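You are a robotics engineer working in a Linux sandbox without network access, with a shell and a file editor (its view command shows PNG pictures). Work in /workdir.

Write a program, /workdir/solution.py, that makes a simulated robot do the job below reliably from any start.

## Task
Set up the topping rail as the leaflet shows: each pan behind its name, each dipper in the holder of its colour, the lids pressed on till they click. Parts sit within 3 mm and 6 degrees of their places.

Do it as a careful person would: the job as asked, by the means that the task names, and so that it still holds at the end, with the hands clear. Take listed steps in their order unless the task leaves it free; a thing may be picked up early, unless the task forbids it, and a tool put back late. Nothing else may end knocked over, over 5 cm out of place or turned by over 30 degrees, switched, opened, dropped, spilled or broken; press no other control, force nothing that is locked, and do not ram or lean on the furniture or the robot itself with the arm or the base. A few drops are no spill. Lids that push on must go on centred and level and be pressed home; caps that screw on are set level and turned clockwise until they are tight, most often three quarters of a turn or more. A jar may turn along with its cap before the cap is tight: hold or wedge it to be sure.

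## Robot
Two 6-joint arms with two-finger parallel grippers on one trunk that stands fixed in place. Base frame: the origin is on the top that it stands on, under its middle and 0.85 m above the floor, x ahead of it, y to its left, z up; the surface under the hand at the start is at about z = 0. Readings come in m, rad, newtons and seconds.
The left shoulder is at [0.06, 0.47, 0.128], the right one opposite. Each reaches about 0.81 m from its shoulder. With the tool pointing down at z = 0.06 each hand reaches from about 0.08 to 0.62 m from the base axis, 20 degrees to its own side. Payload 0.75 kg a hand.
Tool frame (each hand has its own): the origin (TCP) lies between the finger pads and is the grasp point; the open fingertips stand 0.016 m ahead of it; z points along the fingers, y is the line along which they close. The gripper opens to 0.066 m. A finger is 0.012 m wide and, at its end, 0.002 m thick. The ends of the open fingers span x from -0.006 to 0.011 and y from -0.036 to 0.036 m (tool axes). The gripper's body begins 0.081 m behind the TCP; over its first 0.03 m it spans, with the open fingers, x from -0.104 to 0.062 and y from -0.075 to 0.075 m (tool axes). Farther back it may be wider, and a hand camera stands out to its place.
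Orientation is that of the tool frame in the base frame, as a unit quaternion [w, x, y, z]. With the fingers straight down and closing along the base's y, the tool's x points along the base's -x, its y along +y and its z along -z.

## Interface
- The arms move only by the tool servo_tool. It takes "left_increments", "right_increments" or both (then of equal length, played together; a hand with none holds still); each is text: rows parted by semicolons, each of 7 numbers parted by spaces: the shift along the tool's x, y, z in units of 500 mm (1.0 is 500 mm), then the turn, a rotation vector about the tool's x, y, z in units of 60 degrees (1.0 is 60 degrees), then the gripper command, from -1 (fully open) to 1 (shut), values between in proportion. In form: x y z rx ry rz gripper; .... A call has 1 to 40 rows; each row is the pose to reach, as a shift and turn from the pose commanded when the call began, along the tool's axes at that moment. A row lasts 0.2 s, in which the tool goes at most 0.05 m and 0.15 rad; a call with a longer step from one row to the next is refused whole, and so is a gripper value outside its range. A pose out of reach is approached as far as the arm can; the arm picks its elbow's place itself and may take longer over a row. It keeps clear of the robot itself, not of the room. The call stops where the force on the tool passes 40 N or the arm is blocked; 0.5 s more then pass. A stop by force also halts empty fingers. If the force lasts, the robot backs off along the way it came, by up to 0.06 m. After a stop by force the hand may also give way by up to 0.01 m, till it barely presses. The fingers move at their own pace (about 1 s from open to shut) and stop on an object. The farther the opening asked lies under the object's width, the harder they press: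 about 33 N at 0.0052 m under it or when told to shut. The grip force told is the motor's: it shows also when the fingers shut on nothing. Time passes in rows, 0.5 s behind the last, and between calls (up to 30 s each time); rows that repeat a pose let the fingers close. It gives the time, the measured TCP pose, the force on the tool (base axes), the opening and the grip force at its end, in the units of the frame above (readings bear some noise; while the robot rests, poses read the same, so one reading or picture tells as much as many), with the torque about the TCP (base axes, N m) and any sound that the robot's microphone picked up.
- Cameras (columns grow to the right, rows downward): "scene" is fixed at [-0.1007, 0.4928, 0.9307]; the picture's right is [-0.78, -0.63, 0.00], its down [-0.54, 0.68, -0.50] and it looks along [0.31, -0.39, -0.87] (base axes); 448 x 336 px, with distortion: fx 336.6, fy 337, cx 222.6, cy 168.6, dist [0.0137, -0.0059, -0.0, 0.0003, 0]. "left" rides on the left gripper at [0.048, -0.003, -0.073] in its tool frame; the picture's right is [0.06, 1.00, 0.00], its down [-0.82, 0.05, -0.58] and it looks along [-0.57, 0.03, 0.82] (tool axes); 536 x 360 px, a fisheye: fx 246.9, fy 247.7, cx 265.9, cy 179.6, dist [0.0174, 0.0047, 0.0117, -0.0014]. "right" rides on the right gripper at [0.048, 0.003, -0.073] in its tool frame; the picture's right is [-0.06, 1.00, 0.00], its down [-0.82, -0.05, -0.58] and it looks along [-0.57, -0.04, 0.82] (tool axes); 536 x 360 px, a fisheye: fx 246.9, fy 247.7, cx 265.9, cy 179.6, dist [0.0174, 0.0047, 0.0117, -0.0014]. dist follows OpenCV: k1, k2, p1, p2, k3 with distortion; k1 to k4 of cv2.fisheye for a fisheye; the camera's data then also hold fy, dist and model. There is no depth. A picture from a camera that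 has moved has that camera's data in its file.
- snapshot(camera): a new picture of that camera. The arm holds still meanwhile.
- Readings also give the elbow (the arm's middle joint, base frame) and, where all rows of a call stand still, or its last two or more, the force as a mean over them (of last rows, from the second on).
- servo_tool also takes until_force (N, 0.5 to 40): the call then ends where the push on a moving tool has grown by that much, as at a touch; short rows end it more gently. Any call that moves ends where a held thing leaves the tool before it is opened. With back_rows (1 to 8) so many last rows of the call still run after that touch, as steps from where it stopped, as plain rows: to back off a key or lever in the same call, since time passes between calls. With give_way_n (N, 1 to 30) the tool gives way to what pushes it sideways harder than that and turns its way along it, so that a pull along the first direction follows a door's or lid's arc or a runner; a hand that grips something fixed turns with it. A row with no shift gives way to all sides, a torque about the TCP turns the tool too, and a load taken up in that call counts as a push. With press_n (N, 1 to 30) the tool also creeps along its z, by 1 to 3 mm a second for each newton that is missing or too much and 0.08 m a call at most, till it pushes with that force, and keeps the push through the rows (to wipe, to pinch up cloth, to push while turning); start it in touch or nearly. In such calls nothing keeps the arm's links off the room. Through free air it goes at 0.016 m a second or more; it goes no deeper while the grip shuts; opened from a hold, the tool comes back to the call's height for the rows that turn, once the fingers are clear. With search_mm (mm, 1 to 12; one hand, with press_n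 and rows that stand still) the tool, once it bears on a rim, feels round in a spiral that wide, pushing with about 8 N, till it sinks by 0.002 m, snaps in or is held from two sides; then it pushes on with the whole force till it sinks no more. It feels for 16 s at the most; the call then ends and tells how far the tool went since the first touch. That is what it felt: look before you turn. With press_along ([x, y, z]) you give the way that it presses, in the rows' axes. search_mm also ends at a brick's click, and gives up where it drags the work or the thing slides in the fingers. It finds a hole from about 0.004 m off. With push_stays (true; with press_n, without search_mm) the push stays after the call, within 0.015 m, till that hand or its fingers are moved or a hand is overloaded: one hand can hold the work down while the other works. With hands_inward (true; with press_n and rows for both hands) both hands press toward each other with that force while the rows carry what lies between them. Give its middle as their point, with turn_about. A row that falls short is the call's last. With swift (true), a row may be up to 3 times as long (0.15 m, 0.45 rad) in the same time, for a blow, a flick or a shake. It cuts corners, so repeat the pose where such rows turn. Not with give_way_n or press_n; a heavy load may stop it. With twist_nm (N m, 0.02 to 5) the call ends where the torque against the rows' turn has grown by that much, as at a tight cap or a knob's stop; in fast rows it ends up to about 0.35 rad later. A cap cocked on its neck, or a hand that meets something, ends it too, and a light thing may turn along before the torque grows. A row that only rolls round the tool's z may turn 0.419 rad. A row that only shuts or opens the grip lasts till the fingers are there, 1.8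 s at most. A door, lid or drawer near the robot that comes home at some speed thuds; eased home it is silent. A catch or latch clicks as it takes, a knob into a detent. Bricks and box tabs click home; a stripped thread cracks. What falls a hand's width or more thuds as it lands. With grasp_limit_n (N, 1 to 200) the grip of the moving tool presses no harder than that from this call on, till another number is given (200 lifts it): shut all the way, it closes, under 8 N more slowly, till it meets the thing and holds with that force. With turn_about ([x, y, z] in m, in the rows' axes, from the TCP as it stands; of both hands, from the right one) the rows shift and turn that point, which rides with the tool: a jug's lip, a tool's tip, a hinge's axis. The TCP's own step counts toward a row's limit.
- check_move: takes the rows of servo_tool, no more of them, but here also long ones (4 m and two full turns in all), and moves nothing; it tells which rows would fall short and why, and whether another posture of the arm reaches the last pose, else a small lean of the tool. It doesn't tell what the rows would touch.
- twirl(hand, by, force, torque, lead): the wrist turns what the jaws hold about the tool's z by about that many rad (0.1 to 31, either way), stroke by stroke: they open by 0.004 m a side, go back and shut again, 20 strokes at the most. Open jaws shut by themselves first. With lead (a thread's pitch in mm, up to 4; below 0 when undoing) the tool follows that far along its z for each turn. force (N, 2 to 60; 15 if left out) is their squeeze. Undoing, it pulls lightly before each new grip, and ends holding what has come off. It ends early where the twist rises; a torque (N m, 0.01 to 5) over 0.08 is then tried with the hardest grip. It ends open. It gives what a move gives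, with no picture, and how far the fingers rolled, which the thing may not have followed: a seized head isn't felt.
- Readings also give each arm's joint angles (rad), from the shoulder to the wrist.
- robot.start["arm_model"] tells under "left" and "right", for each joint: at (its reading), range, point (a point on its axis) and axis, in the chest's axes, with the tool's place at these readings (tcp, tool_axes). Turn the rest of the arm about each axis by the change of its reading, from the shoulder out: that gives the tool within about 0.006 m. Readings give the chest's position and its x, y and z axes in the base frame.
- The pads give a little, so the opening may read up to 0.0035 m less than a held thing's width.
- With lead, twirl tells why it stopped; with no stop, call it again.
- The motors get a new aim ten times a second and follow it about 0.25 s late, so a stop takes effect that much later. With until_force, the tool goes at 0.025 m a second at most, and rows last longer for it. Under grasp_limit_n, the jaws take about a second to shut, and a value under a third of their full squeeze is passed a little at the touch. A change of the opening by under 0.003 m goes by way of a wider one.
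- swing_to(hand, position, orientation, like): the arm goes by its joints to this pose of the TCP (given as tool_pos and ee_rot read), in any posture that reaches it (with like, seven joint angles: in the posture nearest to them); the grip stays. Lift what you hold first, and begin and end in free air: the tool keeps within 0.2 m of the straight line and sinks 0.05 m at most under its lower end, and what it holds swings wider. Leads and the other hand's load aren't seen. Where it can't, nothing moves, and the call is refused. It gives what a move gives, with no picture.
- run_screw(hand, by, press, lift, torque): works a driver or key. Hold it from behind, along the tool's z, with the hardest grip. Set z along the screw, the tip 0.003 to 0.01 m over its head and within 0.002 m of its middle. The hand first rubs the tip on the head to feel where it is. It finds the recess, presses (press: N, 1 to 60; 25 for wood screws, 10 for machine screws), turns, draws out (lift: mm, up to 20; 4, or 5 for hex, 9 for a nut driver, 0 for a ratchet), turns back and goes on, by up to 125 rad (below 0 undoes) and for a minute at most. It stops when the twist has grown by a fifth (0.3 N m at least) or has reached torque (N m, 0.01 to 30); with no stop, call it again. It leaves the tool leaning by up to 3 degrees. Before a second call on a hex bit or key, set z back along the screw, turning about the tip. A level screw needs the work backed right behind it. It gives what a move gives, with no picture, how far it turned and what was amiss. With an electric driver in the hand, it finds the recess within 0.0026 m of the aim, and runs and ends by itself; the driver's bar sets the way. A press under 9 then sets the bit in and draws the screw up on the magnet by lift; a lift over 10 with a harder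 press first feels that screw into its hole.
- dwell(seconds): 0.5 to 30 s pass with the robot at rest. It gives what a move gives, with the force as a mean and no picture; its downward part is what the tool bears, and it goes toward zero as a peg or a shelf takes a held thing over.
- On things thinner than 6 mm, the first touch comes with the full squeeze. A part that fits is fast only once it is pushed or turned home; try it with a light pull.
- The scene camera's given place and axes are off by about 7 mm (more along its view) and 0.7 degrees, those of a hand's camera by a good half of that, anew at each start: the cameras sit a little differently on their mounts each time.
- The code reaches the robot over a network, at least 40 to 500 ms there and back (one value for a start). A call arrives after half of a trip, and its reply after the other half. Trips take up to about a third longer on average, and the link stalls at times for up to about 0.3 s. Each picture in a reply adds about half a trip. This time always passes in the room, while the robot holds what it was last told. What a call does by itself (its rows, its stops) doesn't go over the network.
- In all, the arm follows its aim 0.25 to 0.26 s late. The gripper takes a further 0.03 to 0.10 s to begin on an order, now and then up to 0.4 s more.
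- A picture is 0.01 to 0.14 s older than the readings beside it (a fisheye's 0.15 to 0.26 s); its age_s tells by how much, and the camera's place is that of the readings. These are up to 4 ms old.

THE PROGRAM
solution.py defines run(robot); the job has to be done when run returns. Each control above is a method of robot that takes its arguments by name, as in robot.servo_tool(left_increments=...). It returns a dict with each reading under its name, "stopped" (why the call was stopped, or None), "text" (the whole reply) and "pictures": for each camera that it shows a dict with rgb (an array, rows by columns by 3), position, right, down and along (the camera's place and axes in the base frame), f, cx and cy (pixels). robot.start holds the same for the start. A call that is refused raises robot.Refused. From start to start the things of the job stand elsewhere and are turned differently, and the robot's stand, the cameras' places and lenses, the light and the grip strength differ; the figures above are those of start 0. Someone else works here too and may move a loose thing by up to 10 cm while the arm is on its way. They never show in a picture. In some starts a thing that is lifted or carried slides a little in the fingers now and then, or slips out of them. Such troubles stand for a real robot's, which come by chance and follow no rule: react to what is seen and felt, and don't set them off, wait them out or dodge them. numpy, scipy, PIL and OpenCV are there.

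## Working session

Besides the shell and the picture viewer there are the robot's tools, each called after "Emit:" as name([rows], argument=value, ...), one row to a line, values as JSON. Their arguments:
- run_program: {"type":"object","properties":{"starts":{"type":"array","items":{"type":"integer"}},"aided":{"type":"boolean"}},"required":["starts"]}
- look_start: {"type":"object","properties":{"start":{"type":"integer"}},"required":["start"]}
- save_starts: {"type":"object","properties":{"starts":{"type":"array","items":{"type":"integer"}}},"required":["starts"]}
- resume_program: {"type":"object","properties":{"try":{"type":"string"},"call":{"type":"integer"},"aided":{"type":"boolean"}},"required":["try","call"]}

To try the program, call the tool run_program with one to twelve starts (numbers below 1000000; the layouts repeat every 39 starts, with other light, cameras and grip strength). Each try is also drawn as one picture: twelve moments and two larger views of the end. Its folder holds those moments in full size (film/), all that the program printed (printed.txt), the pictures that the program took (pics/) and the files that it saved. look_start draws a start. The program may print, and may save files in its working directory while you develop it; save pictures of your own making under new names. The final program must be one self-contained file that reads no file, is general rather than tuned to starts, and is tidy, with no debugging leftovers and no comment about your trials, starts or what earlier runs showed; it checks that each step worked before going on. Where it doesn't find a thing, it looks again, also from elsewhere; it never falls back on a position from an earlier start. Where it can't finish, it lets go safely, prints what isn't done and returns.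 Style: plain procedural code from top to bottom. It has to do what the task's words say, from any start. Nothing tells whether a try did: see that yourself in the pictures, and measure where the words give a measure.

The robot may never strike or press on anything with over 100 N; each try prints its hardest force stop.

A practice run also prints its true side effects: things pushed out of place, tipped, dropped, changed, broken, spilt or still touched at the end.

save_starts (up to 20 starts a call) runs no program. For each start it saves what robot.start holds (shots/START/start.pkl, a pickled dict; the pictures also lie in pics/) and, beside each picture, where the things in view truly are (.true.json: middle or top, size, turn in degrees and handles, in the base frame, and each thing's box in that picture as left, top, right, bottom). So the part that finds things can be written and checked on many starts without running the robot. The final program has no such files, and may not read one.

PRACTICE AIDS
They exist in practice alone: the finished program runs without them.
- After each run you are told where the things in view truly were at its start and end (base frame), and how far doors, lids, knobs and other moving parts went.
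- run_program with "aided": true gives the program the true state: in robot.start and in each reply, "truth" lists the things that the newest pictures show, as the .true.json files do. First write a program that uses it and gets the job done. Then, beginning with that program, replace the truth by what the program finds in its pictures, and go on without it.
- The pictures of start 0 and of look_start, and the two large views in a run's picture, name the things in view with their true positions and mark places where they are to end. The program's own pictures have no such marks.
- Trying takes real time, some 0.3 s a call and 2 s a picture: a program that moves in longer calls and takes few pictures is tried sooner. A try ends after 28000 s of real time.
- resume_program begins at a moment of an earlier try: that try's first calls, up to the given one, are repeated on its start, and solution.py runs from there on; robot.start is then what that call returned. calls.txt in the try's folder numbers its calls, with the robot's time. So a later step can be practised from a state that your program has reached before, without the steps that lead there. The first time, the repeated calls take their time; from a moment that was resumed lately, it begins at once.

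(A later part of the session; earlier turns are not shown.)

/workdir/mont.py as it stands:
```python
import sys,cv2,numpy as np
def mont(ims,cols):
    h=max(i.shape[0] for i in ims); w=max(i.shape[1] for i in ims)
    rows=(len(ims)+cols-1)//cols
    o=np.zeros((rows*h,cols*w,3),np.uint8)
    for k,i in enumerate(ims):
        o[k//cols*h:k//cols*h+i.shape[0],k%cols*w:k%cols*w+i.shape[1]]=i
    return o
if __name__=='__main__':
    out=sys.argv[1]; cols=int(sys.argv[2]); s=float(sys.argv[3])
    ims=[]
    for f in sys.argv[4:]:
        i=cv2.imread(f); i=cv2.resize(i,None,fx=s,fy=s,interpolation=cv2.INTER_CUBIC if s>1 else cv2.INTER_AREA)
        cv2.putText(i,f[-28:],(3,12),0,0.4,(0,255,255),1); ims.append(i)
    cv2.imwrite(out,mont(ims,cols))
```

```bash
cd /workdir; cat src/h_plan.py src/j_run.py
```

```text
# ---------------------------------------------------------------- planning
# For each kind: where it may be gripped (point, yaw, width) and how far past that point the fingertips go; the fingers'
# leans and banks (degrees); how much wider they are before and after (a pan is held from inside, so narrower); the
# turns that leave it the same; where it waits over its place (in the rail's axes); how high over it it is lined up,
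# and how closely; and from what height it may be let go, as its seat then guides it.

ACROSS_X, ACROSS_Y = (np.pi / 2, -np.pi / 2), (0.0, np.pi)
HANDLING = {
    "pack": {"grips": [((x, 0, 0.01), yaw, 0.0536) for x in (-0.035, 0.035) for yaw in ACROSS_Y], "depth": 0.0,
             "leans": range(-32, 33, 8), "banks": (0, 7, 13), "open": 0.012, "loose": 0.005, "turns": (0.0,),
             "wait": (0, 0, 0.098), "near": 0.002, "within": 0.0008, "drop": 0.005},
    "bar": {"grips": [((0, y, 0.004), yaw, 0.014) for y in (-0.04, -0.024, -0.012, 0, 0.012, 0.024, 0.04) for yaw in ACROSS_X],
            "depth": 0.0, "leans": range(-36, 37, 12), "banks": (0, 10, 15, 20, 26, 33), "open": 0.011, "loose": 0.01,
            "turns": ACROSS_Y, "wait": (0, 0, 0.036), "near": 0.019, "within": 0.0005, "drop": 0.009},
    "pan": {"grips": [((0, 0, FLANGE), yaw, 0.051) for yaw in ACROSS_X], "depth": 0.0135,
            "leans": range(-30, 31, 10), "banks": (0,), "open": -0.013, "loose": -0.013, "turns": ACROSS_Y,
            "wait": (0, 0, 0.072), "near": 0.012, "within": 0.0007, "drop": 0.005},
    "lid": {"grips": [((0, 0, 0.012), yaw, 0.0128) for yaw in ACROSS_X] + [((0, 0, 0.012), yaw, 0.0386) for yaw in ACROSS_Y],
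            "depth": 0.0, "leans": range(-36, 37, 12), "banks": (0, 8, 16), "open": 0.018, "loose": 0.012,
            "turns": ACROSS_Y, "wait": (0, 0, 0.05), "near": 0.013, "within": 0.0007},
    "dipper": {"grips": [((0, GRIP_Y, 0.104), yaw, 0.0152) for yaw in ACROSS_X]
               + [((0, GRIP_Y, 0.104), yaw, 0.01) for yaw in ACROSS_Y], "depth": 0.012,
               "leans": (-20, -10, 0, 15, 30, 45, 60), "banks": (0,), "open": 0.018, "loose": 0.014, "turns": (0.0,),
               "wait": (0, -0.012, 0.032), "near": 0.016, "within": 0.0007, "drop": 0.01}}
LOOK_HEIGHT, TRAY = 0.055, 0.006


def both_ways(degrees):
    return np.radians(sorted({sign * angle for angle in degrees for sign in (-1, 1)}, key=abs))


def grips_of(job, kind):
    """The ways to hold a thing: the hand, the tool's pose in the thing's frame, the width gripped and a cost."""
    rules = HANDLING[kind]
    for (point, yaw, width), lean, hand in product(rules["grips"], np.radians(rules["leans"]), HANDS):
        tool = pose(point + 0.006 * abs(np.sin(lean)) * UP, pointing(yaw, lean)) @ pose((-0.0025, 0, rules["depth"] - FINGERTIP))
        name, ahead = (kind, hand, point, yaw, lean), point[0] * np.cos(yaw) + point[1] * np.sin(yaw)
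        cost = (3 if lean > 0 else 1.5) * lean ** 2 + job["failures"].get(name, 0)
        cost += {"bar": 600 * (ahead + 0.005) ** 2, "pack": 0.5 * (ahead < 0)}.get(kind, 0)
        yield {"name": name, "hand": hand, "tool": tool, "width": width, "cost": cost,
               "open": min(WIDEST, width + rules["open"]), "loose": width + rules["loose"]}


def banked(grip, bank):
    """The tool's pose for taking a thing with the fingers tipped sideways; it turns to suit them as they shut."""
    tips = pose((0, 0, FINGERTIP - 0.005))
    lift = max(0.0, (grip["open"] / 2 + 0.002) * abs(np.sin(bank)) - (0.008 if grip["name"][0] == "pack" else 0.002))
    return raised(grip["tool"] @ tips @ pose(turn=spin(0, bank)) @ inverse(tips), lift)


def release_pose(kind, seat, tool, opening, boxes):
    """The tool's pose for letting a thing go. An ice pack is too deep for the fingers: its far end is set down first."""
    if kind != "pack":
        return seat @ tool
    away = np.array([-np.sign(carry(tool, [0, 0, FINGERTIP])[0]), 0, 0])
    edge, recoil = away * 0.0505 + 0.004 * UP, 0.0006 if tool[:3, 0] @ away > 0 else 0.0024
    for angle in np.radians(np.arange(0, 26, 0.5)):
        turn = Rotation.from_rotvec(angle * np.cross(UP, away)).as_matrix()
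        T = seat @ pose(edge + recoil * away, turn) @ pose(-edge) @ tool
        if finger_room(T, opening, boxes) > 0.001:
            break
    return T


def waiting_pose(job, kind, T):
    return pose(T[:3, 3] + job["rail"]["pose"][:3, :3] @ HANDLING[kind]["wait"], T[:3, :3])


def awkwardness(job, hand, low, high, opening, boxes, least, spare=0.1):
    """The cost of working between two poses; infinite where the fingers have less room than least."""
    cost, arm, fingers = max(strain(job, hand, T, spare) for T in (low, high)), 1.0, 1.0
    for share in (0, 0.3, 0.6, 1) if cost < np.inf else ():
        T = nudged(low, share * gap(high, low))
        arm, fingers = min(arm, arm_room(job, hand, T, boxes)), min(fingers, finger_room(T, opening, boxes))
        if arm < 0.002 + least or fingers < least:
            return np.inf
    return cost + 60 * max(0.0, 0.018 - arm) + 150 * max(0.0, least + 0.003 - fingers) + 10 * overreach(job, low)


def cost_at(job, grip, T, boxes):
    """The cost of taking a thing or setting it down with the tool at T."""
    hand, opening = grip["hand"], grip["open"]
    cost = awkwardness(job, hand, T, raised(T, LOOK_HEIGHT), opening, boxes[hand], 0.0015)
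    return cost if cost == np.inf else cost + 250 * max(0.0, 0.012 - foot_room(hand, T, opening))


def takings(job, thing, grips):
    """For each grip, the cost of taking the thing with it, and the best bank for that."""
    kind, boxes, found = thing["kind"], {hand: obstacles(job, hand, thing) for hand in HANDS}, []
    for grip in grips:
        best = (np.inf, 0.0)
        for bank in both_ways(HANDLING[kind]["banks"]):
            cost = abs(bank) + 7 * bank ** 2
            if cost < best[0]:
                best = min(best, (cost + cost_at(job, grip, thing["pose"] @ banked(grip, bank), boxes), bank))
        found.append(best)
    return np.array(found).T


def costs_on_rail(job, kind, place, grips, but):
    """For each grip (rows) and each turn of the thing (columns), the cost of setting it into a place."""
    boxes, turns = {hand: obstacles(job, hand, but) for hand in HANDS}, HANDLING[kind]["turns"]
    costs = np.full((len(grips), len(turns)), np.inf)
    for (i, grip), (j, turn) in product(enumerate(grips), enumerate(turns)):
        hand, opening = grip["hand"], grip["loose"]
        seat = job["rail"]["pose"] @ place @ flat(0, 0, 0, turn)
        if kind == "pack" or strain(job, hand, seat @ grip["tool"]) < np.inf:
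            T = release_pose(kind, seat, grip["tool"], opening, boxes[hand])
            costs[i, j] = (awkwardness(job, hand, T, waiting_pose(job, kind, T), opening, boxes[hand], 0.0009)
                           + 20 * (T - seat @ grip["tool"])[2, 3] + grip["cost"])
    return costs


def free_spots(job, thing):
    """Some level, free poses for a thing on the counter or on a tray, those nearest to both shoulders first."""
    hull, found = thing["shape"]["hull"], []
    boxes = stacked(BODY + [(other["pose"], *part) for other in job["things"] if other is not thing
                            for part in other["shape"]["solid"]])
    foot = hull[hull[:, 2] == 0]
    foot = foot + 0.014 * unit(foot)
    places = product(np.arange(0.11, back_line(job) - 0.04, 0.025), np.arange(-0.45, 0.46, 0.03))
    for (x, y), yaw in product(sorted(places, key=lambda place: np.hypot(place[0] - 0.06, 0.47 + abs(place[1]))),
                               np.radians(np.arange(0, 360, 30))):
        cells = np.round((carry(flat(x, y, 0, yaw), foot)[:, :2] - [MAP_X[0], MAP_Y[0]]) / CELL).astype(int)
        green = job["trays"][tuple(cells.T + MARGIN)]
        T = flat(x, y, TRAY * green[0], yaw)
        if np.all(green == green[0]) and distances(carry(T, hull), boxes).min() > 0.022:
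            found.append(T)
    return [found[k] for k in np.unique((np.linspace(0, 1, 260) ** 2 * (len(found) - 1)).astype(int))] if found else []


def relays(job, thing, grips, taking, setting):
    """Ways to bring a thing to a spot from which it can be taken on to its place: cost, grip's number and spot."""
    boxes = {hand: obstacles(job, hand, thing) for hand in HANDS}
    taking = taking + [grip["cost"] for grip in grips]
    first, last = ([k for k in np.argsort(costs)[:10] if costs[k] < np.inf] for costs in (taking, setting))
    best = dict.fromkeys(first, (np.inf, None))
    for spot in free_spots(job, thing) if first and last else ():
        fetch = np.inf
        for k in last:
            if setting[k] < fetch:
                fetch = min(fetch, setting[k] + cost_at(job, grips[k], spot @ grips[k]["tool"], boxes))
        for k in first:
            if taking[k] + fetch < best[k][0]:
                cost = taking[k] + fetch + cost_at(job, grips[k], spot @ grips[k]["tool"], boxes)
                best[k] = min(best[k], (cost, spot), key=lambda entry: entry[0])
    return [(cost, k, spot) for k, (cost, spot) in best.items() if cost < np.inf]


def moves(job, things, places):
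    """Moves for like things, the best first: thing, grip, bank, and a place on the rail or else a spot beside it."""
    things = [thing for thing in things if is_on_rail(job, thing)][:1] or things
    kind, only = things[0]["kind"], things[0] if len(things) == 1 else None
    grips = list(grips_of(job, kind))
    taking, banks = np.array([takings(job, thing, grips) for thing in things]).swapaxes(0, 1)
    setting = np.array([costs_on_rail(job, kind, place["pose"], grips, only) for place in places])
    direct = taking[:, None, :, None] + setting[None]
    best = direct.min((2, 3))
    foreign = [[thing["colour"] != place["colour"] for place in places] for thing in things]
    pairs = zip(*linear_sum_assignment(np.minimum(best, 6) + 100 * np.array(foreign)))
    note("plan", kind, best.ravel()) #dbg
    for i, j in sorted(pairs, key=lambda pair: min(best[pair], 6 + taking[pair[0]].min(), 20)):
        options = [(cost, k, places[j], places[j]["pose"] @ flat(0, 0, 0, HANDLING[kind]["turns"][turn]))
                   for (k, turn), cost in np.ndenumerate(direct[i, j]) if cost < np.inf]
        options = sorted(options, key=lambda option: option[0])[:10]
        while options and options[0][0] < 2.5:
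            _, k, place, T = options.pop(0)
            yield things[i], grips[k], banks[i, k], place, T
        options += [(cost + 0.8, k, None, spot) for cost, k, spot in relays(job, things[i], grips, taking[i], setting[j].min(1))]
        note("relay", np.array([option[0] for option in options]), [option[2] is None for option in options].count(True)) #dbg
        for _, k, place, T in sorted(options, key=lambda option: option[0]):
            yield things[i], grips[k], banks[i, k], place, T


def plan_move(job, things, places):
    """The best move for which there are free ways, within the arm's reach, to the thing and on with it."""
    for thing, grip, bank, place, T in moves(job, things, places):
        kind, hand, tool = thing["kind"], grip["hand"], grip["tool"]
        boxes, first, last = obstacles(job, hand, thing), thing["pose"] @ banked(grip, bank), T @ tool
        start, goal = raised(first, LOOK_HEIGHT), raised(last, LOOK_HEIGHT)
        if place:
            last = release_pose(kind, job["rail"]["pose"] @ T, tool, grip["loose"], boxes)
            goal = waiting_pose(job, kind, last)
        park(job, OTHER[hand])
        there = find_way(job, hand, job["goal"][hand], start, obstacles(job, hand), grip["open"])
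        onward = there and find_way(job, hand, start, goal, boxes, grip["width"], carry(inverse(tool), thing["shape"]["hull"]))
        if onward and in_reach(job, hand, there[::1 + len(there) // 16] + [start, raised(first, -0.006), start]
                               + onward[::1 + len(onward) // 16] + [goal, raised(last, -0.006)], grip["open"]):
            return thing, grip, bank, place, T
    for thing in things:
        forget(job, thing)
    raise Trouble(f"no hand can bring the {things[0]['kind']} to its place")


# ---------------------------------------------------------------- the job

PLACES = {"pack": [(None, flat(s * PACK_X, WELL_Y, FLOOR)) for s in (-1, 1)],
          "bar": [(None, flat(s * POCKET_X, WELL_Y, POCKET_FLOOR)) for s in (-1, 1)],
          "pan": [(colour, flat(x, WELL_Y, PAN_SEAT)) for colour, x in SLOT_X.items()],
          "lid": [(None, flat(x, WELL_Y, PAN_SEAT + LID_SEAT)) for x in SLOT_X.values()],
          "dipper": [(colour, flat(x, HOLDER_Y, LEDGE)) for colour, x in SLOT_X.items()]}


def new_job(robot):
    job = {"robot": robot, "reading": dict(robot.start), "heard": "", "random": np.random.default_rng(0),
           "things": [], "lost": [], "rail": None, "failures": {},
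           "held": dict.fromkeys(HANDS), "opening": dict.fromkeys(HANDS, WIDEST),
           "errors": dict.fromkeys(HANDS, np.zeros(17)),
           "places": [{"kind": kind, "colour": colour, "pose": T, "done": False, "tries": 0}
                      for kind in PLACES for colour, T in PLACES[kind]]}
    for name in ("offset", "trim", "side", "heading", "joints", "aim", "goal"):
        job[name] = dict.fromkeys(HANDS, np.zeros(6))
    for hand in HANDS:
        start_afresh(job, hand)
    return job


def search_everywhere(job, views):
    """Searches the counter; for a thing that was lost, the rail too."""
    for level in (0.003, 0.022, 0.035, 0.071, 0.085) if job["lost"] else (0.003,):
        if missing(job):
            search_closely(job, views, level)


def take_stock(job, views):
    """Looks over the whole counter, from other places again while something is missing."""
    for shift in (0.0, 0.04, -0.03):
        for hand in HANDS[::-1]:
            views += tour(job, hand, survey_poses(hand, shift))
        search_rail(job, views[-8:])
        search_everywhere(job, views)
        if not missing(job):
            break
    job["trays"] = map_of(views, "green", TRAY, screens(job))[0] > 75
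    find_caps(job, views)


def find_again(job):
    """Looks round the places where things were lost; if that fails, over the whole counter."""
    views, lost = [], job["lost"]
    for turn, thing in product((0, 1), lost):
        point = np.r_[thing["pose"][:2, 3], 0.03]
        views += look_at(job, hands_for(point)[turn], point, 4, (0.25, 0.35))
        if views and (all(other is not job["rail"] for other in lost) or search_rail(job, views)):
            search_everywhere(job, views)
            if not missing(job):
                find_caps(job, views)
                break
    else:
        job["things"] = [thing for thing in job["things"] if is_on_rail(job, thing) or thing["kind"] == "leaflet"]
        take_stock(job, views)
    job["lost"] = []


def seat_for(job, kind, T):
    """Where a part is aimed at: packs and pans a little apart from each other, a lid where its pan is."""
    if kind in ("pack", "pan"):
        return pose((0.009 * T[0, 3], 0, 0)) @ T
    if kind == "lid":
        pans = [on_rail(job, thing["pose"]) for thing in job["things"] if thing["kind"] == "pan"]
        pan = min(pans, key=lambda other: np.linalg.norm((other - T)[:3, 3]))
        return flat(*pan[:2, 3], T[2, 3], yaw_of(T) + (yaw_of(pan) - yaw_of(T) + np.pi / 2) % np.pi - np.pi / 2)
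    return T


def sits_right(job, thing):
    """Whether a thing is well within the tolerance of its seat; after some tries, the tolerance itself will do."""
    step, margin = gap(on_rail(job, thing["pose"]), thing["seat"]), 0.75 if thing["place"]["tries"] < 3 else 1.0
    return np.linalg.norm(step[:3]) < 0.003 * margin and np.linalg.norm(step[3:]) < np.radians(6) * margin


def check_places(job, hand, newest):
    """Inspects the part just set in and the others of its kind, twice if in doubt. What is amiss is set in again."""
    views = views_of_rail(job, hand, newest["seat"])
    placed = [thing for thing in job["things"] if thing["kind"] == newest["kind"] and thing["place"]]
    for thing in [thing for thing in placed if not (inspect(job, thing, views) and sits_right(job, thing))]:
        note("DOUBT", thing["kind"]) #dbg
        if not inspect(job, thing, views_of_rail(job, hands_for(thing["pose"][:3, 3])[0], thing["seat"])):
            forget(job, thing)
        elif not sits_right(job, thing) and thing["kind"] != "lid":
            note("MISPLACED", thing["kind"]) #dbg
            unplace(thing)


def occupy(place, thing, seat):
    thing.update(place=place, seat=seat)
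    place.update(done=True, tries=place["tries"] + 1)


def move_one(job, things, places):
    """Brings one of the things to its place, or nearer to it."""
    for thing, place in product(things, places):
        step = gap(on_rail(job, thing["pose"]), place["pose"])
        if thing["kind"] == "pack" and np.linalg.norm(step[:2]) < 0.06 and step[2] < 0.005:
            seat = place["pose"] @ flat(0, 0, 0, np.pi * (abs(step[5]) > np.pi / 2))
            hand = drag(job, thing, seat)
            occupy(place, thing, seat)
            return check_places(job, hand, thing)
    thing, grip, bank, place, T = plan_move(job, things, places)
    hand = grip["hand"]
    note("MOVE", thing["kind"], hand, "call", job["robot"].count, thing["pose"][:3, 3] * 1e3, "to", T[:3, 3] * 1e3, "tool", grip["tool"][:3, 3] * 1e3, grip["tool"][:3, 2], "bank", round(np.degrees(bank))) #dbg
    job["failures"][grip["name"]] = job["failures"].get(grip["name"], 0) + 0.6
    take(job, thing, grip, bank)
    if place is None:
        set_down(job, hand, T)
    else:
        set_in(job, hand, seat_for(job, thing["kind"], T))
        occupy(place, thing, T)
        check_places(job, hand, thing)
    job["failures"][grip["name"]] -= 0.6


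def free_hands(job):
    """After a step that failed: puts back what a hand still holds, and gets the hands clear."""
    for hand in HANDS:
        thing = job["held"][hand]
        if is_holding(job, hand):
            rise(job, hand, np.clip(RIM + 0.03 - (job["goal"][hand] @ thing["in_hand"])[2, 3], 0.0, 0.1))
            home, thing["home"] = thing["home"], job["rail"]["pose"]
            set_down(job, hand, flat(*home[:3, 3], yaw_of(home)) if tilt_of(home) < 0.1 else thing["home"])
        elif thing:
            thing["pose"], job["held"][hand] = tool_now(job, hand) @ thing["in_hand"], None
            forget(job, thing)
        if job["goal"][hand][2, 3] < 0.16:
            rise(job, hand, 0.17 - job["goal"][hand][2, 3])


def do_step(job, kind):
    """Sets in all parts of one kind. Tells whether that worked."""
    failed, troubles = False, 0
    for _ in range(20):
        try:
            if failed:
                free_hands(job)
            if job["lost"]:
                find_again(job)
            places = [place for place in job["places"] if place["kind"] == kind and not place["done"]]
            things = [thing for thing in job["things"] if thing["kind"] == kind and not thing["place"]]
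            if not places or len(things) < len(places) or troubles > 8:
                return not places
            move_one(job, things, places)
            failed = False
        except Trouble as trouble:
            note("TROUBLE", job["robot"].count, trouble) #dbg
            checkpoint(job, "trouble") #dbg
            [look(job, hand) for hand in HANDS if job["goal"][hand] is not PARKED[hand]] #dbg
            print(f"Trying again, as {trouble}.")
            failed, troubles = True, troubles + 1 + 2 * ("no hand can" in str(trouble))
    return False


def run(robot):
    job = new_job(robot)
    try:
        take_stock(job, learn_arms(job))
        for kind in PLACES:
            if not do_step(job, kind):
                break
    except Trouble as trouble:
        print(f"Giving up, as {trouble}.")
    for hand in HANDS:
        try:
            if job["held"][hand]:
                free_hands(job)
            park(job, hand)
        except Trouble as trouble:
            print(f"The {hand} hand isn't parked, as {trouble}.")
    undone = [" ".join(filter(None, (place["colour"], place["kind"]))) for place in job["places"] if not place["done"]]
    print("Not in place: " + ", ".join(undone) + "." if undone else "The rail is set up.")
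```

```bash
cd /workdir; cat src/i_work.py; cat harness.py build.py; df -h /workdir | tail -1; du -sh runs
```

```text
# ---------------------------------------------------------------- keeping track of things

SEEN = 0.52


def tool_in(job, view):
    return true_tool(view["hand"], view["joints"], job["errors"][view["hand"]])


def unplace(thing):
    if thing["place"]:
        thing["place"]["done"], thing["place"] = False, None


def forget(job, thing):
    """Notes that a thing has to be looked for."""
    note("FORGET", thing["kind"], thing["colour"], thing["pose"][:3, 3] * 1e3) #dbg
    job["lost"].append(thing)
    unplace(thing)
    if thing is not job["rail"]:
        job["things"] = [other for other in job["things"] if other is not thing]


def check_surroundings(job, view, target):
    """Makes sure that the rail and the loose things near the target are still where they were."""
    for thing in job["things"]:
        shape, T, others = thing["shape"], thing["pose"], screens(job, thing)
        if (thing is not target and thing["kind"] != "leaflet" and (thing is job["rail"] or not is_on_rail(job, thing))
                and np.linalg.norm((view["camera"] - T)[:3, 3]) < 0.33 and len(visible_edges(view, shape, T, others)[0]) > 35
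                and snap_to_edges([view], shape, T, T, spread_of(0.0015, 0.001, 0.5, 1), others, (2.0, 1.3, 1.0))[2] < 0.42):
            forget(job, thing)
    if job["lost"]:
        raise Trouble("something was moved")


def locate(job, thing, view, guess):
    """Measures where a thing stands, near a guess."""
    spread = spread_of(0.003, 0.0006, 1 if thing["kind"] == "pack" else 0.4, 3)
    T, _, share = fit([view], thing["shape"], guess, spread, screens(job, thing))
    note("locate", thing["kind"], view["call"], "%.2f" % share, gap(T, guess) * 1e3, T[:3, 3] * 1e3) #dbg
    seen(view, thing, T) #dbg
    if share < SEEN:
        forget(job, thing)
        raise Trouble(f"the {thing['kind']} isn't where it was")
    thing["pose"] = T


def is_holding(job, hand):
    """Whether the fingers are kept from going where they were told to."""
    return job["held"][hand] is not None and abs(read_opening(job, hand) - job["opening"][hand]) > 0.004


def measure_hold(job, view, doubt):
    """Measures how the hand holds its thing; doubt scales how far it may have shifted. Tells whether it shows."""
    hand, tool = view["hand"], tool_in(job, view)
    thing = job["held"][hand]
    known, shape, others = tool @ thing["in_hand"], thing["shape"], screens(job, thing)
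    arm = known[:3, 3] - carry(tool, [0, 0, FINGERTIP - 0.004])
    J = np.block([[tool[:3, :3], np.cross(tool[:3, :3].T, arm).T], [np.zeros((3, 3)), tool[:3, :3]]])
    usual, slid = [0.001, 0.0004, 0.0008, 0.008, 0.012, 0.008], [0.005, 0.0006, 0.005, 0.03, 0.15, 0.03]
    T, _, share = fit([view], shape, known, doubt ** 2 * J @ np.diag(usual) ** 2 @ J.T, others)
    note("hold", thing["kind"], view["call"], "%.2f" % share, gap(inverse(tool) @ T, thing["in_hand"]) * 1e3) #dbg
    other, _, other_share = fit([view], shape, known, J @ np.diag(slid) ** 2 @ J.T, others)
    if other_share > share + 0.08 + 20 * max(0.0, (other - known)[2, 3]):
        T, share = other, other_share
        note("SLID", thing["kind"], view["call"], "%.2f" % share, gap(inverse(tool) @ T, thing["in_hand"]) * 1e3) #dbg
    seen(view, thing, T) #dbg
    thing["pose"] = T
    if share > SEEN:
        thing["in_hand"] = inverse(tool) @ T
    return share > SEEN and is_holding(job, hand)


def check_hold(job, view, doubt):
    if not measure_hold(job, view, doubt):
        raise Trouble(f"the {job['held'][view['hand']]['kind']} isn't in the hand as it should be")


def rail_in(job, view):
    """The rail's pose as this view shows it, so that the camera's own errors drop out; None if it isn't there."""
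    known = job["rail"]["pose"]
    level = flat(*known[:2, 3], 0, yaw_of(known))
    T, _, share = fit([view], RAIL, level, spread_of(0.002, 0.0007, 0.15, 0.6), screens(job, job["rail"]))
    note("rail", view["call"], "%.2f" % share, gap(T, level) * 1e3) #dbg
    seen(view, job["rail"], T) #dbg
    return T if share > 0.5 else None


def find_rail_while_holding(job, hand):
    """Looks for the rail from higher up, without tipping what the hand holds."""
    rise(job, hand, 0.08)
    top, views = job["goal"][hand], []
    for x, y in ((0, 0), (0, 0.07), (0, -0.07), (-0.07, 0), (0.04, 0)):
        T = nudged(top, np.array([x, y, 0, 0, 0, 0]))
        if strain(job, hand, T, 0.05) < np.inf and arm_room(job, hand, T, obstacles(job, hand)) > 0.02:
            slide(job, hand, T)
            views.append(look(job, hand))
            job["held"][hand]["pose"] = T @ job["held"][hand]["in_hand"]
            if search_rail(job, views):
                return
    forget(job, job["rail"])
    raise Trouble("the rail isn't where it was")


def views_of_rail(job, hand, seat):
    """Views of a seat on the rail from several sides, their cameras set right by the rail that they show."""
    views = [] if job["goal"][hand] is PARKED[hand] else [look(job, hand)]
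    views += look_at(job, hand, carry(job["rail"]["pose"] @ seat, [0, 0, 0.02]), 4 - len(views), (0.17, 0.23))
    rails = [(view, T) for view in views if (T := rail_in(job, view)) is not None]
    if not rails or len(rails) < len(views) / 2:
        forget(job, job["rail"])
        raise Trouble("the rail isn't where it was")
    move_rail(job, rails[-1][1])
    return [dict(view, camera=job["rail"]["pose"] @ inverse(T) @ view["camera"]) for view, T in rails]


def inspect(job, thing, views):
    """Measures how a thing lies near its seat on the rail. Tells whether it shows there."""
    shape, seat, others = thing["shape"], thing["seat"], screens(job, thing)
    seated, _, share = fit(views, shape, job["rail"]["pose"] @ seat, spread_of(0.003, 0.0003, 0.15, 2.5), others)
    free, _, free_share = fit(views, shape, raised(seated, 0.004), spread_of(0.003, 0.004, 4, 3), others)
    thing["pose"] = free if free_share > share + 0.05 and free[2, 3] > seated[2, 3] + 0.0015 else seated
    note("RESULT", thing["kind"], views[-1]["call"], len(views), "%.2f" % share, gap(on_rail(job, seated), seat) * 1e3, "%.2f" % free_share, gap(on_rail(job, free), seat) * 1e3) #dbg
    for view in views: seen(view, thing, true_camera(view["hand"], view["joints"], job["errors"][view["hand"]]) @ inverse(view["camera"]) @ thing["pose"]) #dbg
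    return max(share, free_share) > SEEN


# ---------------------------------------------------------------- taking and setting down

OVER = 0.028


def take(job, thing, grip, bank):
    hand, tool, known, kind = grip["hand"], banked(grip, bank), thing["pose"], thing["kind"]
    checkpoint(job, "take") #dbg
    go(job, hand, raised(known @ tool, LOOK_HEIGHT))
    set_opening(job, hand, grip["open"])
    for _ in range(4):
        view = look(job, hand)
        locate(job, thing, view, known)
        check_surroundings(job, view, thing)
        if miss_of(tool_in(job, view), raised(thing["pose"] @ tool, OVER)) < 0.0015:
            break
        settle(job, hand, raised(thing["pose"] @ tool, OVER), 0.001)
    slide(job, hand, thing["pose"] @ tool)
    note("  down", gap(job["goal"][hand], tool_now(job, hand)) * 1e3) #dbg
    view = look(job, hand)
    locate(job, thing, view, thing["pose"])
    if np.linalg.norm(gap(tool_in(job, view), thing["pose"] @ tool)[:3]) > 0.005:
        raise Trouble(f"the fingers didn't get to the {kind}")
    set_opening(job, hand, WIDEST if kind == "pan" else 0.0)
    note("shut", read_opening(job, hand), job["reading"][hand + "_finger_force"]) #dbg
    if abs(read_opening(job, hand) - grip["width"] + 0.001) > (0.008 if kind == "pan" else 0.004):
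        set_opening(job, hand, grip["open"])
        raise Trouble(f"the fingers missed the {kind}")
    off_centre = gap(inverse(tool_in(job, view)) @ thing["pose"], inverse(tool))
    thing.update(grip=grip, home=thing["pose"], in_hand=nudged(inverse(grip["tool"]), off_centre * [1, 0, 1, 0, 1, 0]))
    job["held"][hand] = thing
    slide(job, hand, raised(job["goal"][hand], max(LOOK_HEIGHT, is_on_rail(job, {"pose": known}) * (RIM + 0.015 - known[2, 3]))))
    check_hold(job, look(job, hand), 1 + 8 * abs(bank))


def let_go(job, hand):
    thing = job["held"][hand]
    thing["pose"], job["held"][hand] = tool_now(job, hand) @ thing["in_hand"], None
    set_opening(job, hand, thing["grip"]["loose"])
    slide(job, hand, raised(job["goal"][hand], max(LOOK_HEIGHT, HANDLING[thing["kind"]]["wait"][2] - 0.02)))


def set_down(job, hand, spot):
    """Sets the held thing on the counter: at spot or, where the hand has no room there, at a free spot near it."""
    thing = job["held"][hand]
    boxes = {hand: obstacles(job, hand, thing)}

    def cost(T):
        return cost_at(job, thing["grip"], T @ inverse(thing["in_hand"]), boxes)

    for _ in range(3):
        if is_on_rail(job, {"pose": spot}) or cost(spot) == np.inf:
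            spots = [(cost(T) + 3 * size_of(gap(T, spot)), T) for T in free_spots(job, thing)]
            least, spot = min(spots, key=lambda entry: entry[0], default=(np.inf, None))
            if least == np.inf:
                break
        go(job, hand, raised(spot @ inverse(thing["in_hand"]), LOOK_HEIGHT))
        view = look(job, hand)
        known = measure_hold(job, view, 1.0)
        if cost(spot) < np.inf:
            settle(job, hand, raised(spot @ inverse(thing["in_hand"]), 0.012 if known else 0.03), 0.0015)
            slide(job, hand, raised(spot @ inverse(thing["in_hand"]), -0.0005))
            let_go(job, hand)
            thing["pose"] = spot
            return
    raise Trouble(f"there is no room to set the {thing['kind']} down")


# ---------------------------------------------------------------- setting into the rail

# Where a thing is aimed (in the rail's axes) on its first try and on the ones after it.
SHIFTS = np.array([(0, 0), (0, 0), (0.6, 0), (-0.6, 0), (0, 0.6), (0, -0.6)]) * 1e-3


def tool_for(job, hand, seat):
    """The tool's pose for letting the held thing go at a seat (given in the rail's frame)."""
    thing = job["held"][hand]
    kind, opening = thing["kind"], thing["grip"]["loose"]
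    T = release_pose(kind, job["rail"]["pose"] @ seat, inverse(thing["in_hand"]), opening,
                     obstacles(dict(job, things=[job["rail"]]), hand))
    if awkwardness(job, hand, T, waiting_pose(job, kind, T), opening, obstacles(job, hand, thing), -0.001, 0.0) == np.inf:
        raise Trouble(f"the {kind} can't be set in with this grip")
    return T


def line_up(job, hand, seat):
    """Brings the held thing just over its seat. Tells whether the rail was still there."""
    kind = job["held"][hand]["kind"]
    near, within = HANDLING[kind]["near"], HANDLING[kind]["within"]
    go(job, hand, waiting_pose(job, kind, tool_for(job, hand, seat)))
    for attempt in range(5):
        view = look(job, hand)
        check_hold(job, view, 0.35 if attempt else 0.7)
        rail = rail_in(job, view)
        if rail is None:
            if attempt:
                slide(job, hand, waiting_pose(job, kind, job["goal"][hand]))
            find_rail_while_holding(job, hand)
            return False
        move_rail(job, rail)
        T = tool_for(job, hand, seat)
        note("line up", attempt, gap(raised(T, near), tool_in(job, view)) * 1e3) #dbg
        if miss_of(tool_in(job, view), raised(T, near)) < within * (0.9 + 0.35 * attempt):
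            break
        if attempt == 0:
            settle(job, hand, waiting_pose(job, kind, T), 0.002, 2)
        settle(job, hand, raised(T, near), within)
    return True


def press_lid(job, hand, T):
    """Pushes the held lid down until it clicks. Tells whether it did."""
    job["heard"] = ""
    slide(job, hand, T)
    for _ in range(6):
        note("press", gap(T, tool_now(job, hand)) * 1e3, job["reading"][hand + "_force"], job["heard"]) #dbg
        if "snap" in job["heard"] or job["reading"][hand + "_force"][2] > 28:
            break
        slide(job, hand, raised(job["goal"][hand], -0.004))
    slide(job, hand, T)
    return "snap" in job["heard"]


def lower(job, hand, T):
    """Lowers the held thing into its seat. Tells whether it got far enough to be let go."""
    thing = job["held"][hand]
    seated = T @ thing["in_hand"]
    slide(job, hand, T)
    note("  down", gap(T, tool_now(job, hand)) * 1e3, job["reading"][hand + "_force"]) #dbg
    if gap(tool_now(job, hand), T)[2] < 0.0025:
        return True
    check_hold(job, look(job, hand), 1.0)
    hull = thing["shape"]["hull"]
    note("  high", (carry(thing["pose"], hull) - carry(seated, hull))[:, 2].max() * 1e3) #dbg
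    return (carry(thing["pose"], hull) - carry(seated, hull))[:, 2].max() < HANDLING[thing["kind"]]["drop"]


def set_in(job, hand, seat):
    """Sets the held thing into a seat on the rail and lets go of it."""
    kind = job["held"][hand]["kind"]
    checkpoint(job, "set_in", seat) #dbg
    for x, y in SHIFTS:
        aim = pose((x, y, 0)) @ seat
        if line_up(job, hand, aim):
            T = tool_for(job, hand, aim)
            checkpoint(job, "lined", seat) #dbg
            if (press_lid if kind == "lid" else lower)(job, hand, T):
                look(job, hand) if kind in ("lid", "dipper") else None #dbg
                return let_go(job, hand)
            look(job, hand) if kind == "lid" else None #dbg
            note("RETRY", kind, job["robot"].count) #dbg
            slide(job, hand, waiting_pose(job, kind, T))
    raise Trouble(f"the {kind} doesn't go into its place")


def drag(job, pack, seat):
    """Slides an ice pack over the well's floor toward its seat, with the fingertips pressed on the end farthest off."""
    goal = job["rail"]["pose"] @ seat
    points = np.array([[x, 0, 0.022] for x in (0, -0.03, 0.03)])
    point = points[np.argmax(np.linalg.norm(carry(goal, points) - carry(pack["pose"], points), axis=1) + [0.001, 0, 0])]
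    options = []
    for hand, yaw, lean in product(HANDS, ACROSS_X + ACROSS_Y, np.radians([0, -10, -20, -30])):
        T = pose(carry(pack["pose"], point), pointing(yaw_of(goal) + yaw, lean)) @ pose((-0.0025, 0, -FINGERTIP))
        cost = awkwardness(job, hand, T, raised(T, 0.085), 0.01, obstacles(job, hand, pack), 0.003)
        options.append((cost - lean + 0.3 * (yaw in ACROSS_X), hand, T))
    cost, hand, T = min(options, key=lambda option: option[0])
    if cost == np.inf:
        raise Trouble("no hand gets at the pack")
    go(job, hand, raised(T, 0.085))
    set_opening(job, hand, 0.01)
    settle(job, hand, raised(T, 0.015), 0.0015)
    slide(job, hand, raised(T, -0.0035))
    wanted, start = (carry(goal, point) - carry(pack["pose"], point)) * [1, 1, 0], None
    for turn in range(12):
        view = look(job, hand)
        rail = rail_in(job, view)
        if rail is None or np.linalg.norm(gap(job["goal"][hand], tool_now(job, hand))[:2]) > 0.012:
            break
        move_rail(job, rail)
        locate(job, pack, view, pack["pose"])
        start = carry(on_rail(job, pack["pose"]), point) if start is None else start
        miss = wanted - (carry(pack["pose"], point) - carry(rail, start)) * [1, 1, 0]
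        note("drag", miss * 1e3, gap(job["goal"][hand], tool_now(job, hand)) * 1e3, job["reading"][hand + "_force"]) #dbg
        if miss @ unit(wanted) < 0.0008:
            break
        stride = min(np.linalg.norm(miss), 0.006) + 0.002 * (turn == 0)
        slide(job, hand, nudged(job["goal"][hand], np.r_[stride * unit(miss), 0, 0, 0]))
    slide(job, hand, tool_now(job, hand))
    slide(job, hand, raised(job["goal"][hand], 0.085))
    return hand


# ================= development harness
import pickle, time, traceback, os
np.set_printoptions(precision=1, suppress=True, linewidth=220)
NOTES, SEENLOG = [], []
def note(*a):
    NOTES.append(" ".join(str(x) for x in a))
    open("notes.txt", "a").write(NOTES[-1] + "\n")
real_print = print
def print(*a):
    (note if str(a[0]).startswith("Trying") else real_print)(*a)
def seen(view, thing, T):
    SEENLOG.append((view["call"], view["camera"], (thing["kind"], thing["colour"]), T))
def checkpoint(job, tag, extra=None):
    STATES[job["robot"].count] = (tag, pickle.dumps(({k: (v if k != "reading" else {a: b for a, b in v.items() if a != "pictures"}) for k, v in job.items() if k not in ("robot", "trays")}, extra)))
    if "trays" in job: STATES["trays"] = np.packbits(job["trays"]), job["trays"].shape
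STATES, WALL = {}, {}
class Tap:
    def __init__(s, robot, count=0):
        s.r, s.start, s.Refused, s.count, s.log = robot, robot.start, robot.Refused, count, []
        s.keep("start", {}, robot.start)
    def keep(s, name, k, r):
        r = dict(r); r["pictures"] = {c: {a: b for a, b in p.items() if a != "rgb"} for c, p in r.get("pictures", {}).items()}
        s.log.append((s.count, name, k, r))
    def __getattr__(s, name):
        def f(**k):
            t = time.time(); r = getattr(s.r, name)(**k); WALL[name] = WALL.get(name, 0) + time.time() - t; s.count += 1; s.keep(name, k, r)
            return {a: b for a, b in r.items() if a != "truth"}
        return f
real_run = run
def run(robot):
    tap = Tap(robot, RESUME[1] if RESUME else 0); t0 = time.process_time()
    try:
        if RESUME:
            S = pickle.load(open("/workdir/runs/%s/states.pkl" % RESUME[0], "rb"))
            job, extra = pickle.loads(S[RESUME[1]][1]); job["robot"] = tap
            job["trays"] = np.unpackbits(S["trays"][0])[:np.prod(S["trays"][1])].reshape(S["trays"][1]) > 0
            for h in HANDS:
                if np.allclose(job["goal"][h], PARKED[h]): job["goal"][h] = PARKED[h]
            for t in job["things"]: t["shape"] = SHAPES[t["kind"], t["colour"]]
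            resumed(job, extra)
        else:
            real_run(tap)
    except Exception:
        note(traceback.format_exc()); print(traceback.format_exc()[-300:])
    finally:
        note("calls", tap.count, "cpu %.0f" % (time.process_time() - t0), "MB", __import__("resource").getrusage(0).ru_maxrss >> 10, {k: round(v) for k, v in WALL.items()})
        open("notes.txt", "w").write("\n".join(NOTES) + "\n")
        pickle.dump(tap.log, open("log.pkl", "wb")); pickle.dump(SEENLOG, open("seen.pkl", "wb")); pickle.dump(STATES, open("states.pkl", "wb"))
RESUME = None
import sys,glob
s=''.join(open(f).read() for f in sorted(glob.glob('/workdir/src/*.py')))
if sys.argv[1]=='final': s=''.join(l for l in s.splitlines(True) if not l.rstrip().endswith('#dbg'))
else:
    s+=open('/workdir/harness.py').read()
    for f in sys.argv[2:]: s+=open(f).read()
open('/workdir/solution.py','w').write(s);compile(s,'solution.py','exec');print(len(s.splitlines()),'lines')
/dev/vda        252G  6.4G   75G   8% /
4.0G	runs
```

```bash
cd /workdir; ls runs | tail -15; cat show.py; ls runs/021_start126; grep -n "bar" runs/021_start126/notes.txt | head -60
```

```text
020_start90
020_start94
020_start98
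021_start121
021_start123
021_start125
021_start126
021_start127
021_start130
021_start132
021_start134
021_start135
021_start138
021_start139
021_start140
from lib import *
def load(run):
    L={n:(name,k,r) for n,name,k,r in pickle.load(open(f'runs/{run}/log.pkl','rb'))};S=pickle.load(open(f'runs/{run}/seen.pkl','rb'));ST=pickle.load(open(f'runs/{run}/states.pkl','rb'))
    return L,S,ST
def state(ST,n=None):
    ks=[k for k in ST if k!='trays'];k=max([k for k in ks if n is None or k<=n] or [min(ks)]);job,extra=pickle.loads(ST[k][1])
    for t in job['things']: t['shape']=SHAPES[t['kind'],t['colour']]
    return job
def view_of(run,L,n,errors):
    h=L[n][1]['camera'];p=dict(L[n][2]['pictures'][h]);F=sorted([f for f in glob.glob(f'runs/{run}/pics/*.png') if '/000_' not in f],key=lambda f:int(f.split('/')[-1].split('_')[0]));N=[m for m in L if L[m][0]=='snapshot'];p['rgb']=cv2.imread(F[N.index(n)-len(N)])[...,::-1].copy()
    w=[L[m][2][h+'_grip_width'] for m in L if m<n and h+'_grip_width' in L[m][2]][-1]
    return dict(make_view(p,h,w,errors[h]),call=n)
def crop(im,v,items,scale,size):
    c=to_pixels(v,v['camera'],carry(items[-1][1],items[-1][0]['hull']).mean(0))*scale
    x=int(np.clip(c[0]-size[0]/2,0,im.shape[1]-size[0]));y=int(np.clip(c[1]-size[1]/2,0,im.shape[0]-size[1]));return im[y:y+size[1],x:x+size[0]]
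if __name__=='__main__':
    run=sys.argv[1];L,S,ST=load(run);job=state(ST);ims=[];sc=float(sys.argv[2])
    for n in map(int,sys.argv[3:]):
        v=view_of(run,L,abs(n),job['errors']);items=sorted([(SHAPES[k],T) for c,_,k,T in S if c==n],key=lambda i:i[0] is not RAIL)
        im=draw(v,items,sc)
        if sc>1.6: im=crop(im,v,items,sc,(600,450)) if items else im[:450,int(268*sc)-300:int(268*sc)+300]
        im=im.copy();cv2.putText(im,str(n),(3,14),0,.5,(0,255,255),1);ims.append(im)
    cv2.imwrite('v/a.png',mont(ims,min(len(ims),3 if sc>1.6 or sc<=1.1 else 2)))
calls.txt
film
film.png
log.pkl
notes.txt
pics
printed.txt
seen.pkl
solution.py
states.pkl
79:  cand bar None [ 260.2 -415.6    4.8] 101 1.03 0.85
80:  cand bar None [146.7  64.6  -9.1] 33 0.81 0.71
81:  cand bar None [ 435.2 -176.4    0. ] -179 0.80 0.41
82:  cand bar None [ 151.4 -532.9    5.1] 133 0.78 0.49
83:  cand bar None [ 184.3 -132.4   -6.4] 166 0.72 0.68
84:  cand bar None [ 504.9 -141.     1.2] 7 0.70 0.81
85:found bar None [ 260.2 -415.6    4.8] 101 tilt 0.4 1.88
86:  cand bar None [ 260.2 -415.6    4.8] 101 1.03 0.85
87:  cand bar None [146.7  64.6  -9.1] 33 0.81 0.71
88:  cand bar None [ 435.2 -176.4    0. ] -179 0.80 0.41
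89:  cand bar None [ 151.4 -532.9    5.1] 133 0.78 0.49
90:  cand bar None [ 184.3 -132.4   -6.4] 166 0.72 0.68
91:  cand bar None [ 504.9 -141.     1.2] 7 0.70 0.81
92:found bar None [146.7  64.6  -9.1] 33 tilt 0.5 1.52
152:plan bar [1.7 1.7 inf inf]
153:MOVE bar right call 153 [ 260.2 -415.6    4.8] to [-45.   27.3  71. ] tool [ 0.  -9.5 20. ] [ 0.  0. -1.] bank 20
154:locate bar 158 0.83 [ 0.1  0.7  0.7 -0.1  5.  -4.4] [ 260.3 -414.9    5.5]
157:locate bar 161 0.81 [-0.2  1.3  0.6 -0.8  4.4 -6.5] [ 260.  -414.4    5.4]
159:locate bar 163 0.79 [ 0.1 -0.3  0.4 -0.7  4.2  6.6] [ 260.1 -414.7    5.7]
161:hold bar 166 0.79 [ -0.   -0.2   5.4  -2.5 -12.8   1.3]
163:hold bar 169 0.74 [ 0.5  0.2  0.2 -0.3  3.3  1.1]
169:hold bar 173 0.68 [ 0.1  0.  -0.2 -0.1 -1.8  0.8]
177:RESULT bar 184 4 0.85 [-0.2  1.   0.2  0.4  0.2  1.6] 0.85 [-0.4  0.8  0.8 -8.1 12.9  2.8]
178:plan bar [inf]
180:FORGET bar None [146.7  64.6  -9.1]
181:TROUBLE 184 no hand can bring the bar to its place
182:Trying again, as no hand can bring the bar to its place.
183:  cand bar None [  2.4 374.3   8.5] 71 0.59 0.45
184:  cand bar None [ 255.2 -150.5    5.8] 173 0.55 0.62
185:  cand bar None [318.   27.7   1.8] 97 0.54 0.51
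186:  cand bar None [258.6   8.4   3.3] 11 0.54 0.57
187:  cand bar None [267.4 -35.9   4.3] 0 0.52 0.74
188:  cand bar None [ 59.3 -12.2  -0.3] 142 0.52 0.38
189:  cand bar None [ 343.  -162.6    2. ] 0 0.71 0.78
190:  cand bar None [  7.  375.9   8.6] 65 0.59 0.51
191:  cand bar None [338.3 -27.    2. ] 5 0.58 0.60
192:  cand bar None [ 263.9 -171.2    3.9] 0 0.55 0.69
193:  cand bar None [260.2   5.6   1.1] 10 0.51 0.52
194:  cand bar None [ 264.7 -143.     3.6] 179 0.51 0.83
195:found bar None [ 343.  -162.6    2. ] 0 tilt 1.3 1.49
196:plan bar [inf]
198:FORGET bar None [ 343.  -162.6    2. ]
199:TROUBLE 207 no hand can bring the bar to its place
200:Trying again, as no hand can bring the bar to its place.
201:  cand bar None [ 504.9 -141.4    1. ] 9 0.67 0.79
202:  cand bar None [81.  -9.5  5.5] 35 0.65 0.33
203:  cand bar None [ 563.2 -133.3   -2.6] 3 0.62 0.70
204:  cand bar None [ 340.9 -142.6    4.4] -1 0.53 0.74
205:  cand bar None [ 411.5 -295.3   -1. ] 90 0.52 0.55
206:  cand bar None [265.6 -87.1   2.7] 6 0.51 0.54
207:  cand bar None [ 75.5 -14.7   7.4] 42 0.65 0.46
208:  cand bar None [ 505.9 -141.2   -0.3] 8 0.63 0.75
209:  cand bar None [ 563.1 -142.6   -2.9] -179 0.62 0.68
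210:  cand bar None [ 405.8 -287.1   -1.7] 99 0.54 0.56
211:  cand bar None [ 341.2 -144.    -0.7] 179 0.52 0.60
212:  cand bar None [266.5 -64.4   3.7] 178 0.51 0.83
213:  cand bar None [ 340.  -135.6   18.3] -1 0.84 0.63
214:  cand bar None [ 339.7 -181.8   19.5] -180 0.75 0.61
215:  cand bar None [ 409.  -190.1   15.3] 177 0.62 0.65
216:  cand bar None [ 407.9 -135.8   23.5] 0 0.61 0.57
```

```bash
cd /workdir; cat lib.py
```

```text
import pickle,glob,time,sys
import kin,data,ba
from mont import mont
for f in sorted(glob.glob('src/*.py')): exec(compile(open(f).read(),f,'exec'))
np.set_printoptions(precision=2,suppress=True,linewidth=200)
def key_of(t):
    n=t['name']
    if 'pitcher' in n or not any(k in n for k in ('rail','pan','ice pack','support bar','dipper')): return None
    if 'leaflet' in n: return ('leaflet',None)
    if 'lid' in n: return ('lid',None)
    if 'pan' in n: return ('pan',{'t':'black','m':'yellow','r':'red'}[n[0]])
    return ({'topping rail':'rail','ice pack':'pack','support bar':'bar','dipper':'dipper'}[n],None)
def truth_pose(t):
    T=flat(t['centre'][0],t['centre'][1],t['foot_top_z'][0],np.radians(t['yaw']));return T@pose({'pack':(-.003,0,0),'dipper':(0,-.002,0),'leaflet':(0,-.0965,0)}.get(key_of(t)[0],(0,0,0)))
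def truths(V):
    O=[]
    for v in V:
        for t in v['truth'] or []:
            if key_of(t) and all(np.linalg.norm(truth_pose(t)[:3,3]-o[1][:3,3])>.005 for o in O): O.append((key_of(t),truth_pose(t)))
    return O
def draw(view,items,scale=2,others=()):
    im=cv2.resize(np.uint8((view['rgb'][...,::-1]/255.)**.7*255),None,fx=scale,fy=scale,interpolation=cv2.INTER_CUBIC)
    for (shape,T),c in zip(items,[(0,255,0),(0,0,255),(255,255,0),(255,0,255)]*9):
        for a in visible_edges(view,shape,T,list(others))[1]: cv2.circle(im,tuple(np.int32(np.round((a+.5)*scale-.5))),1,c,-1)
    return im
def note(*a):
    if VERB: print(*a)
VERB=True
```

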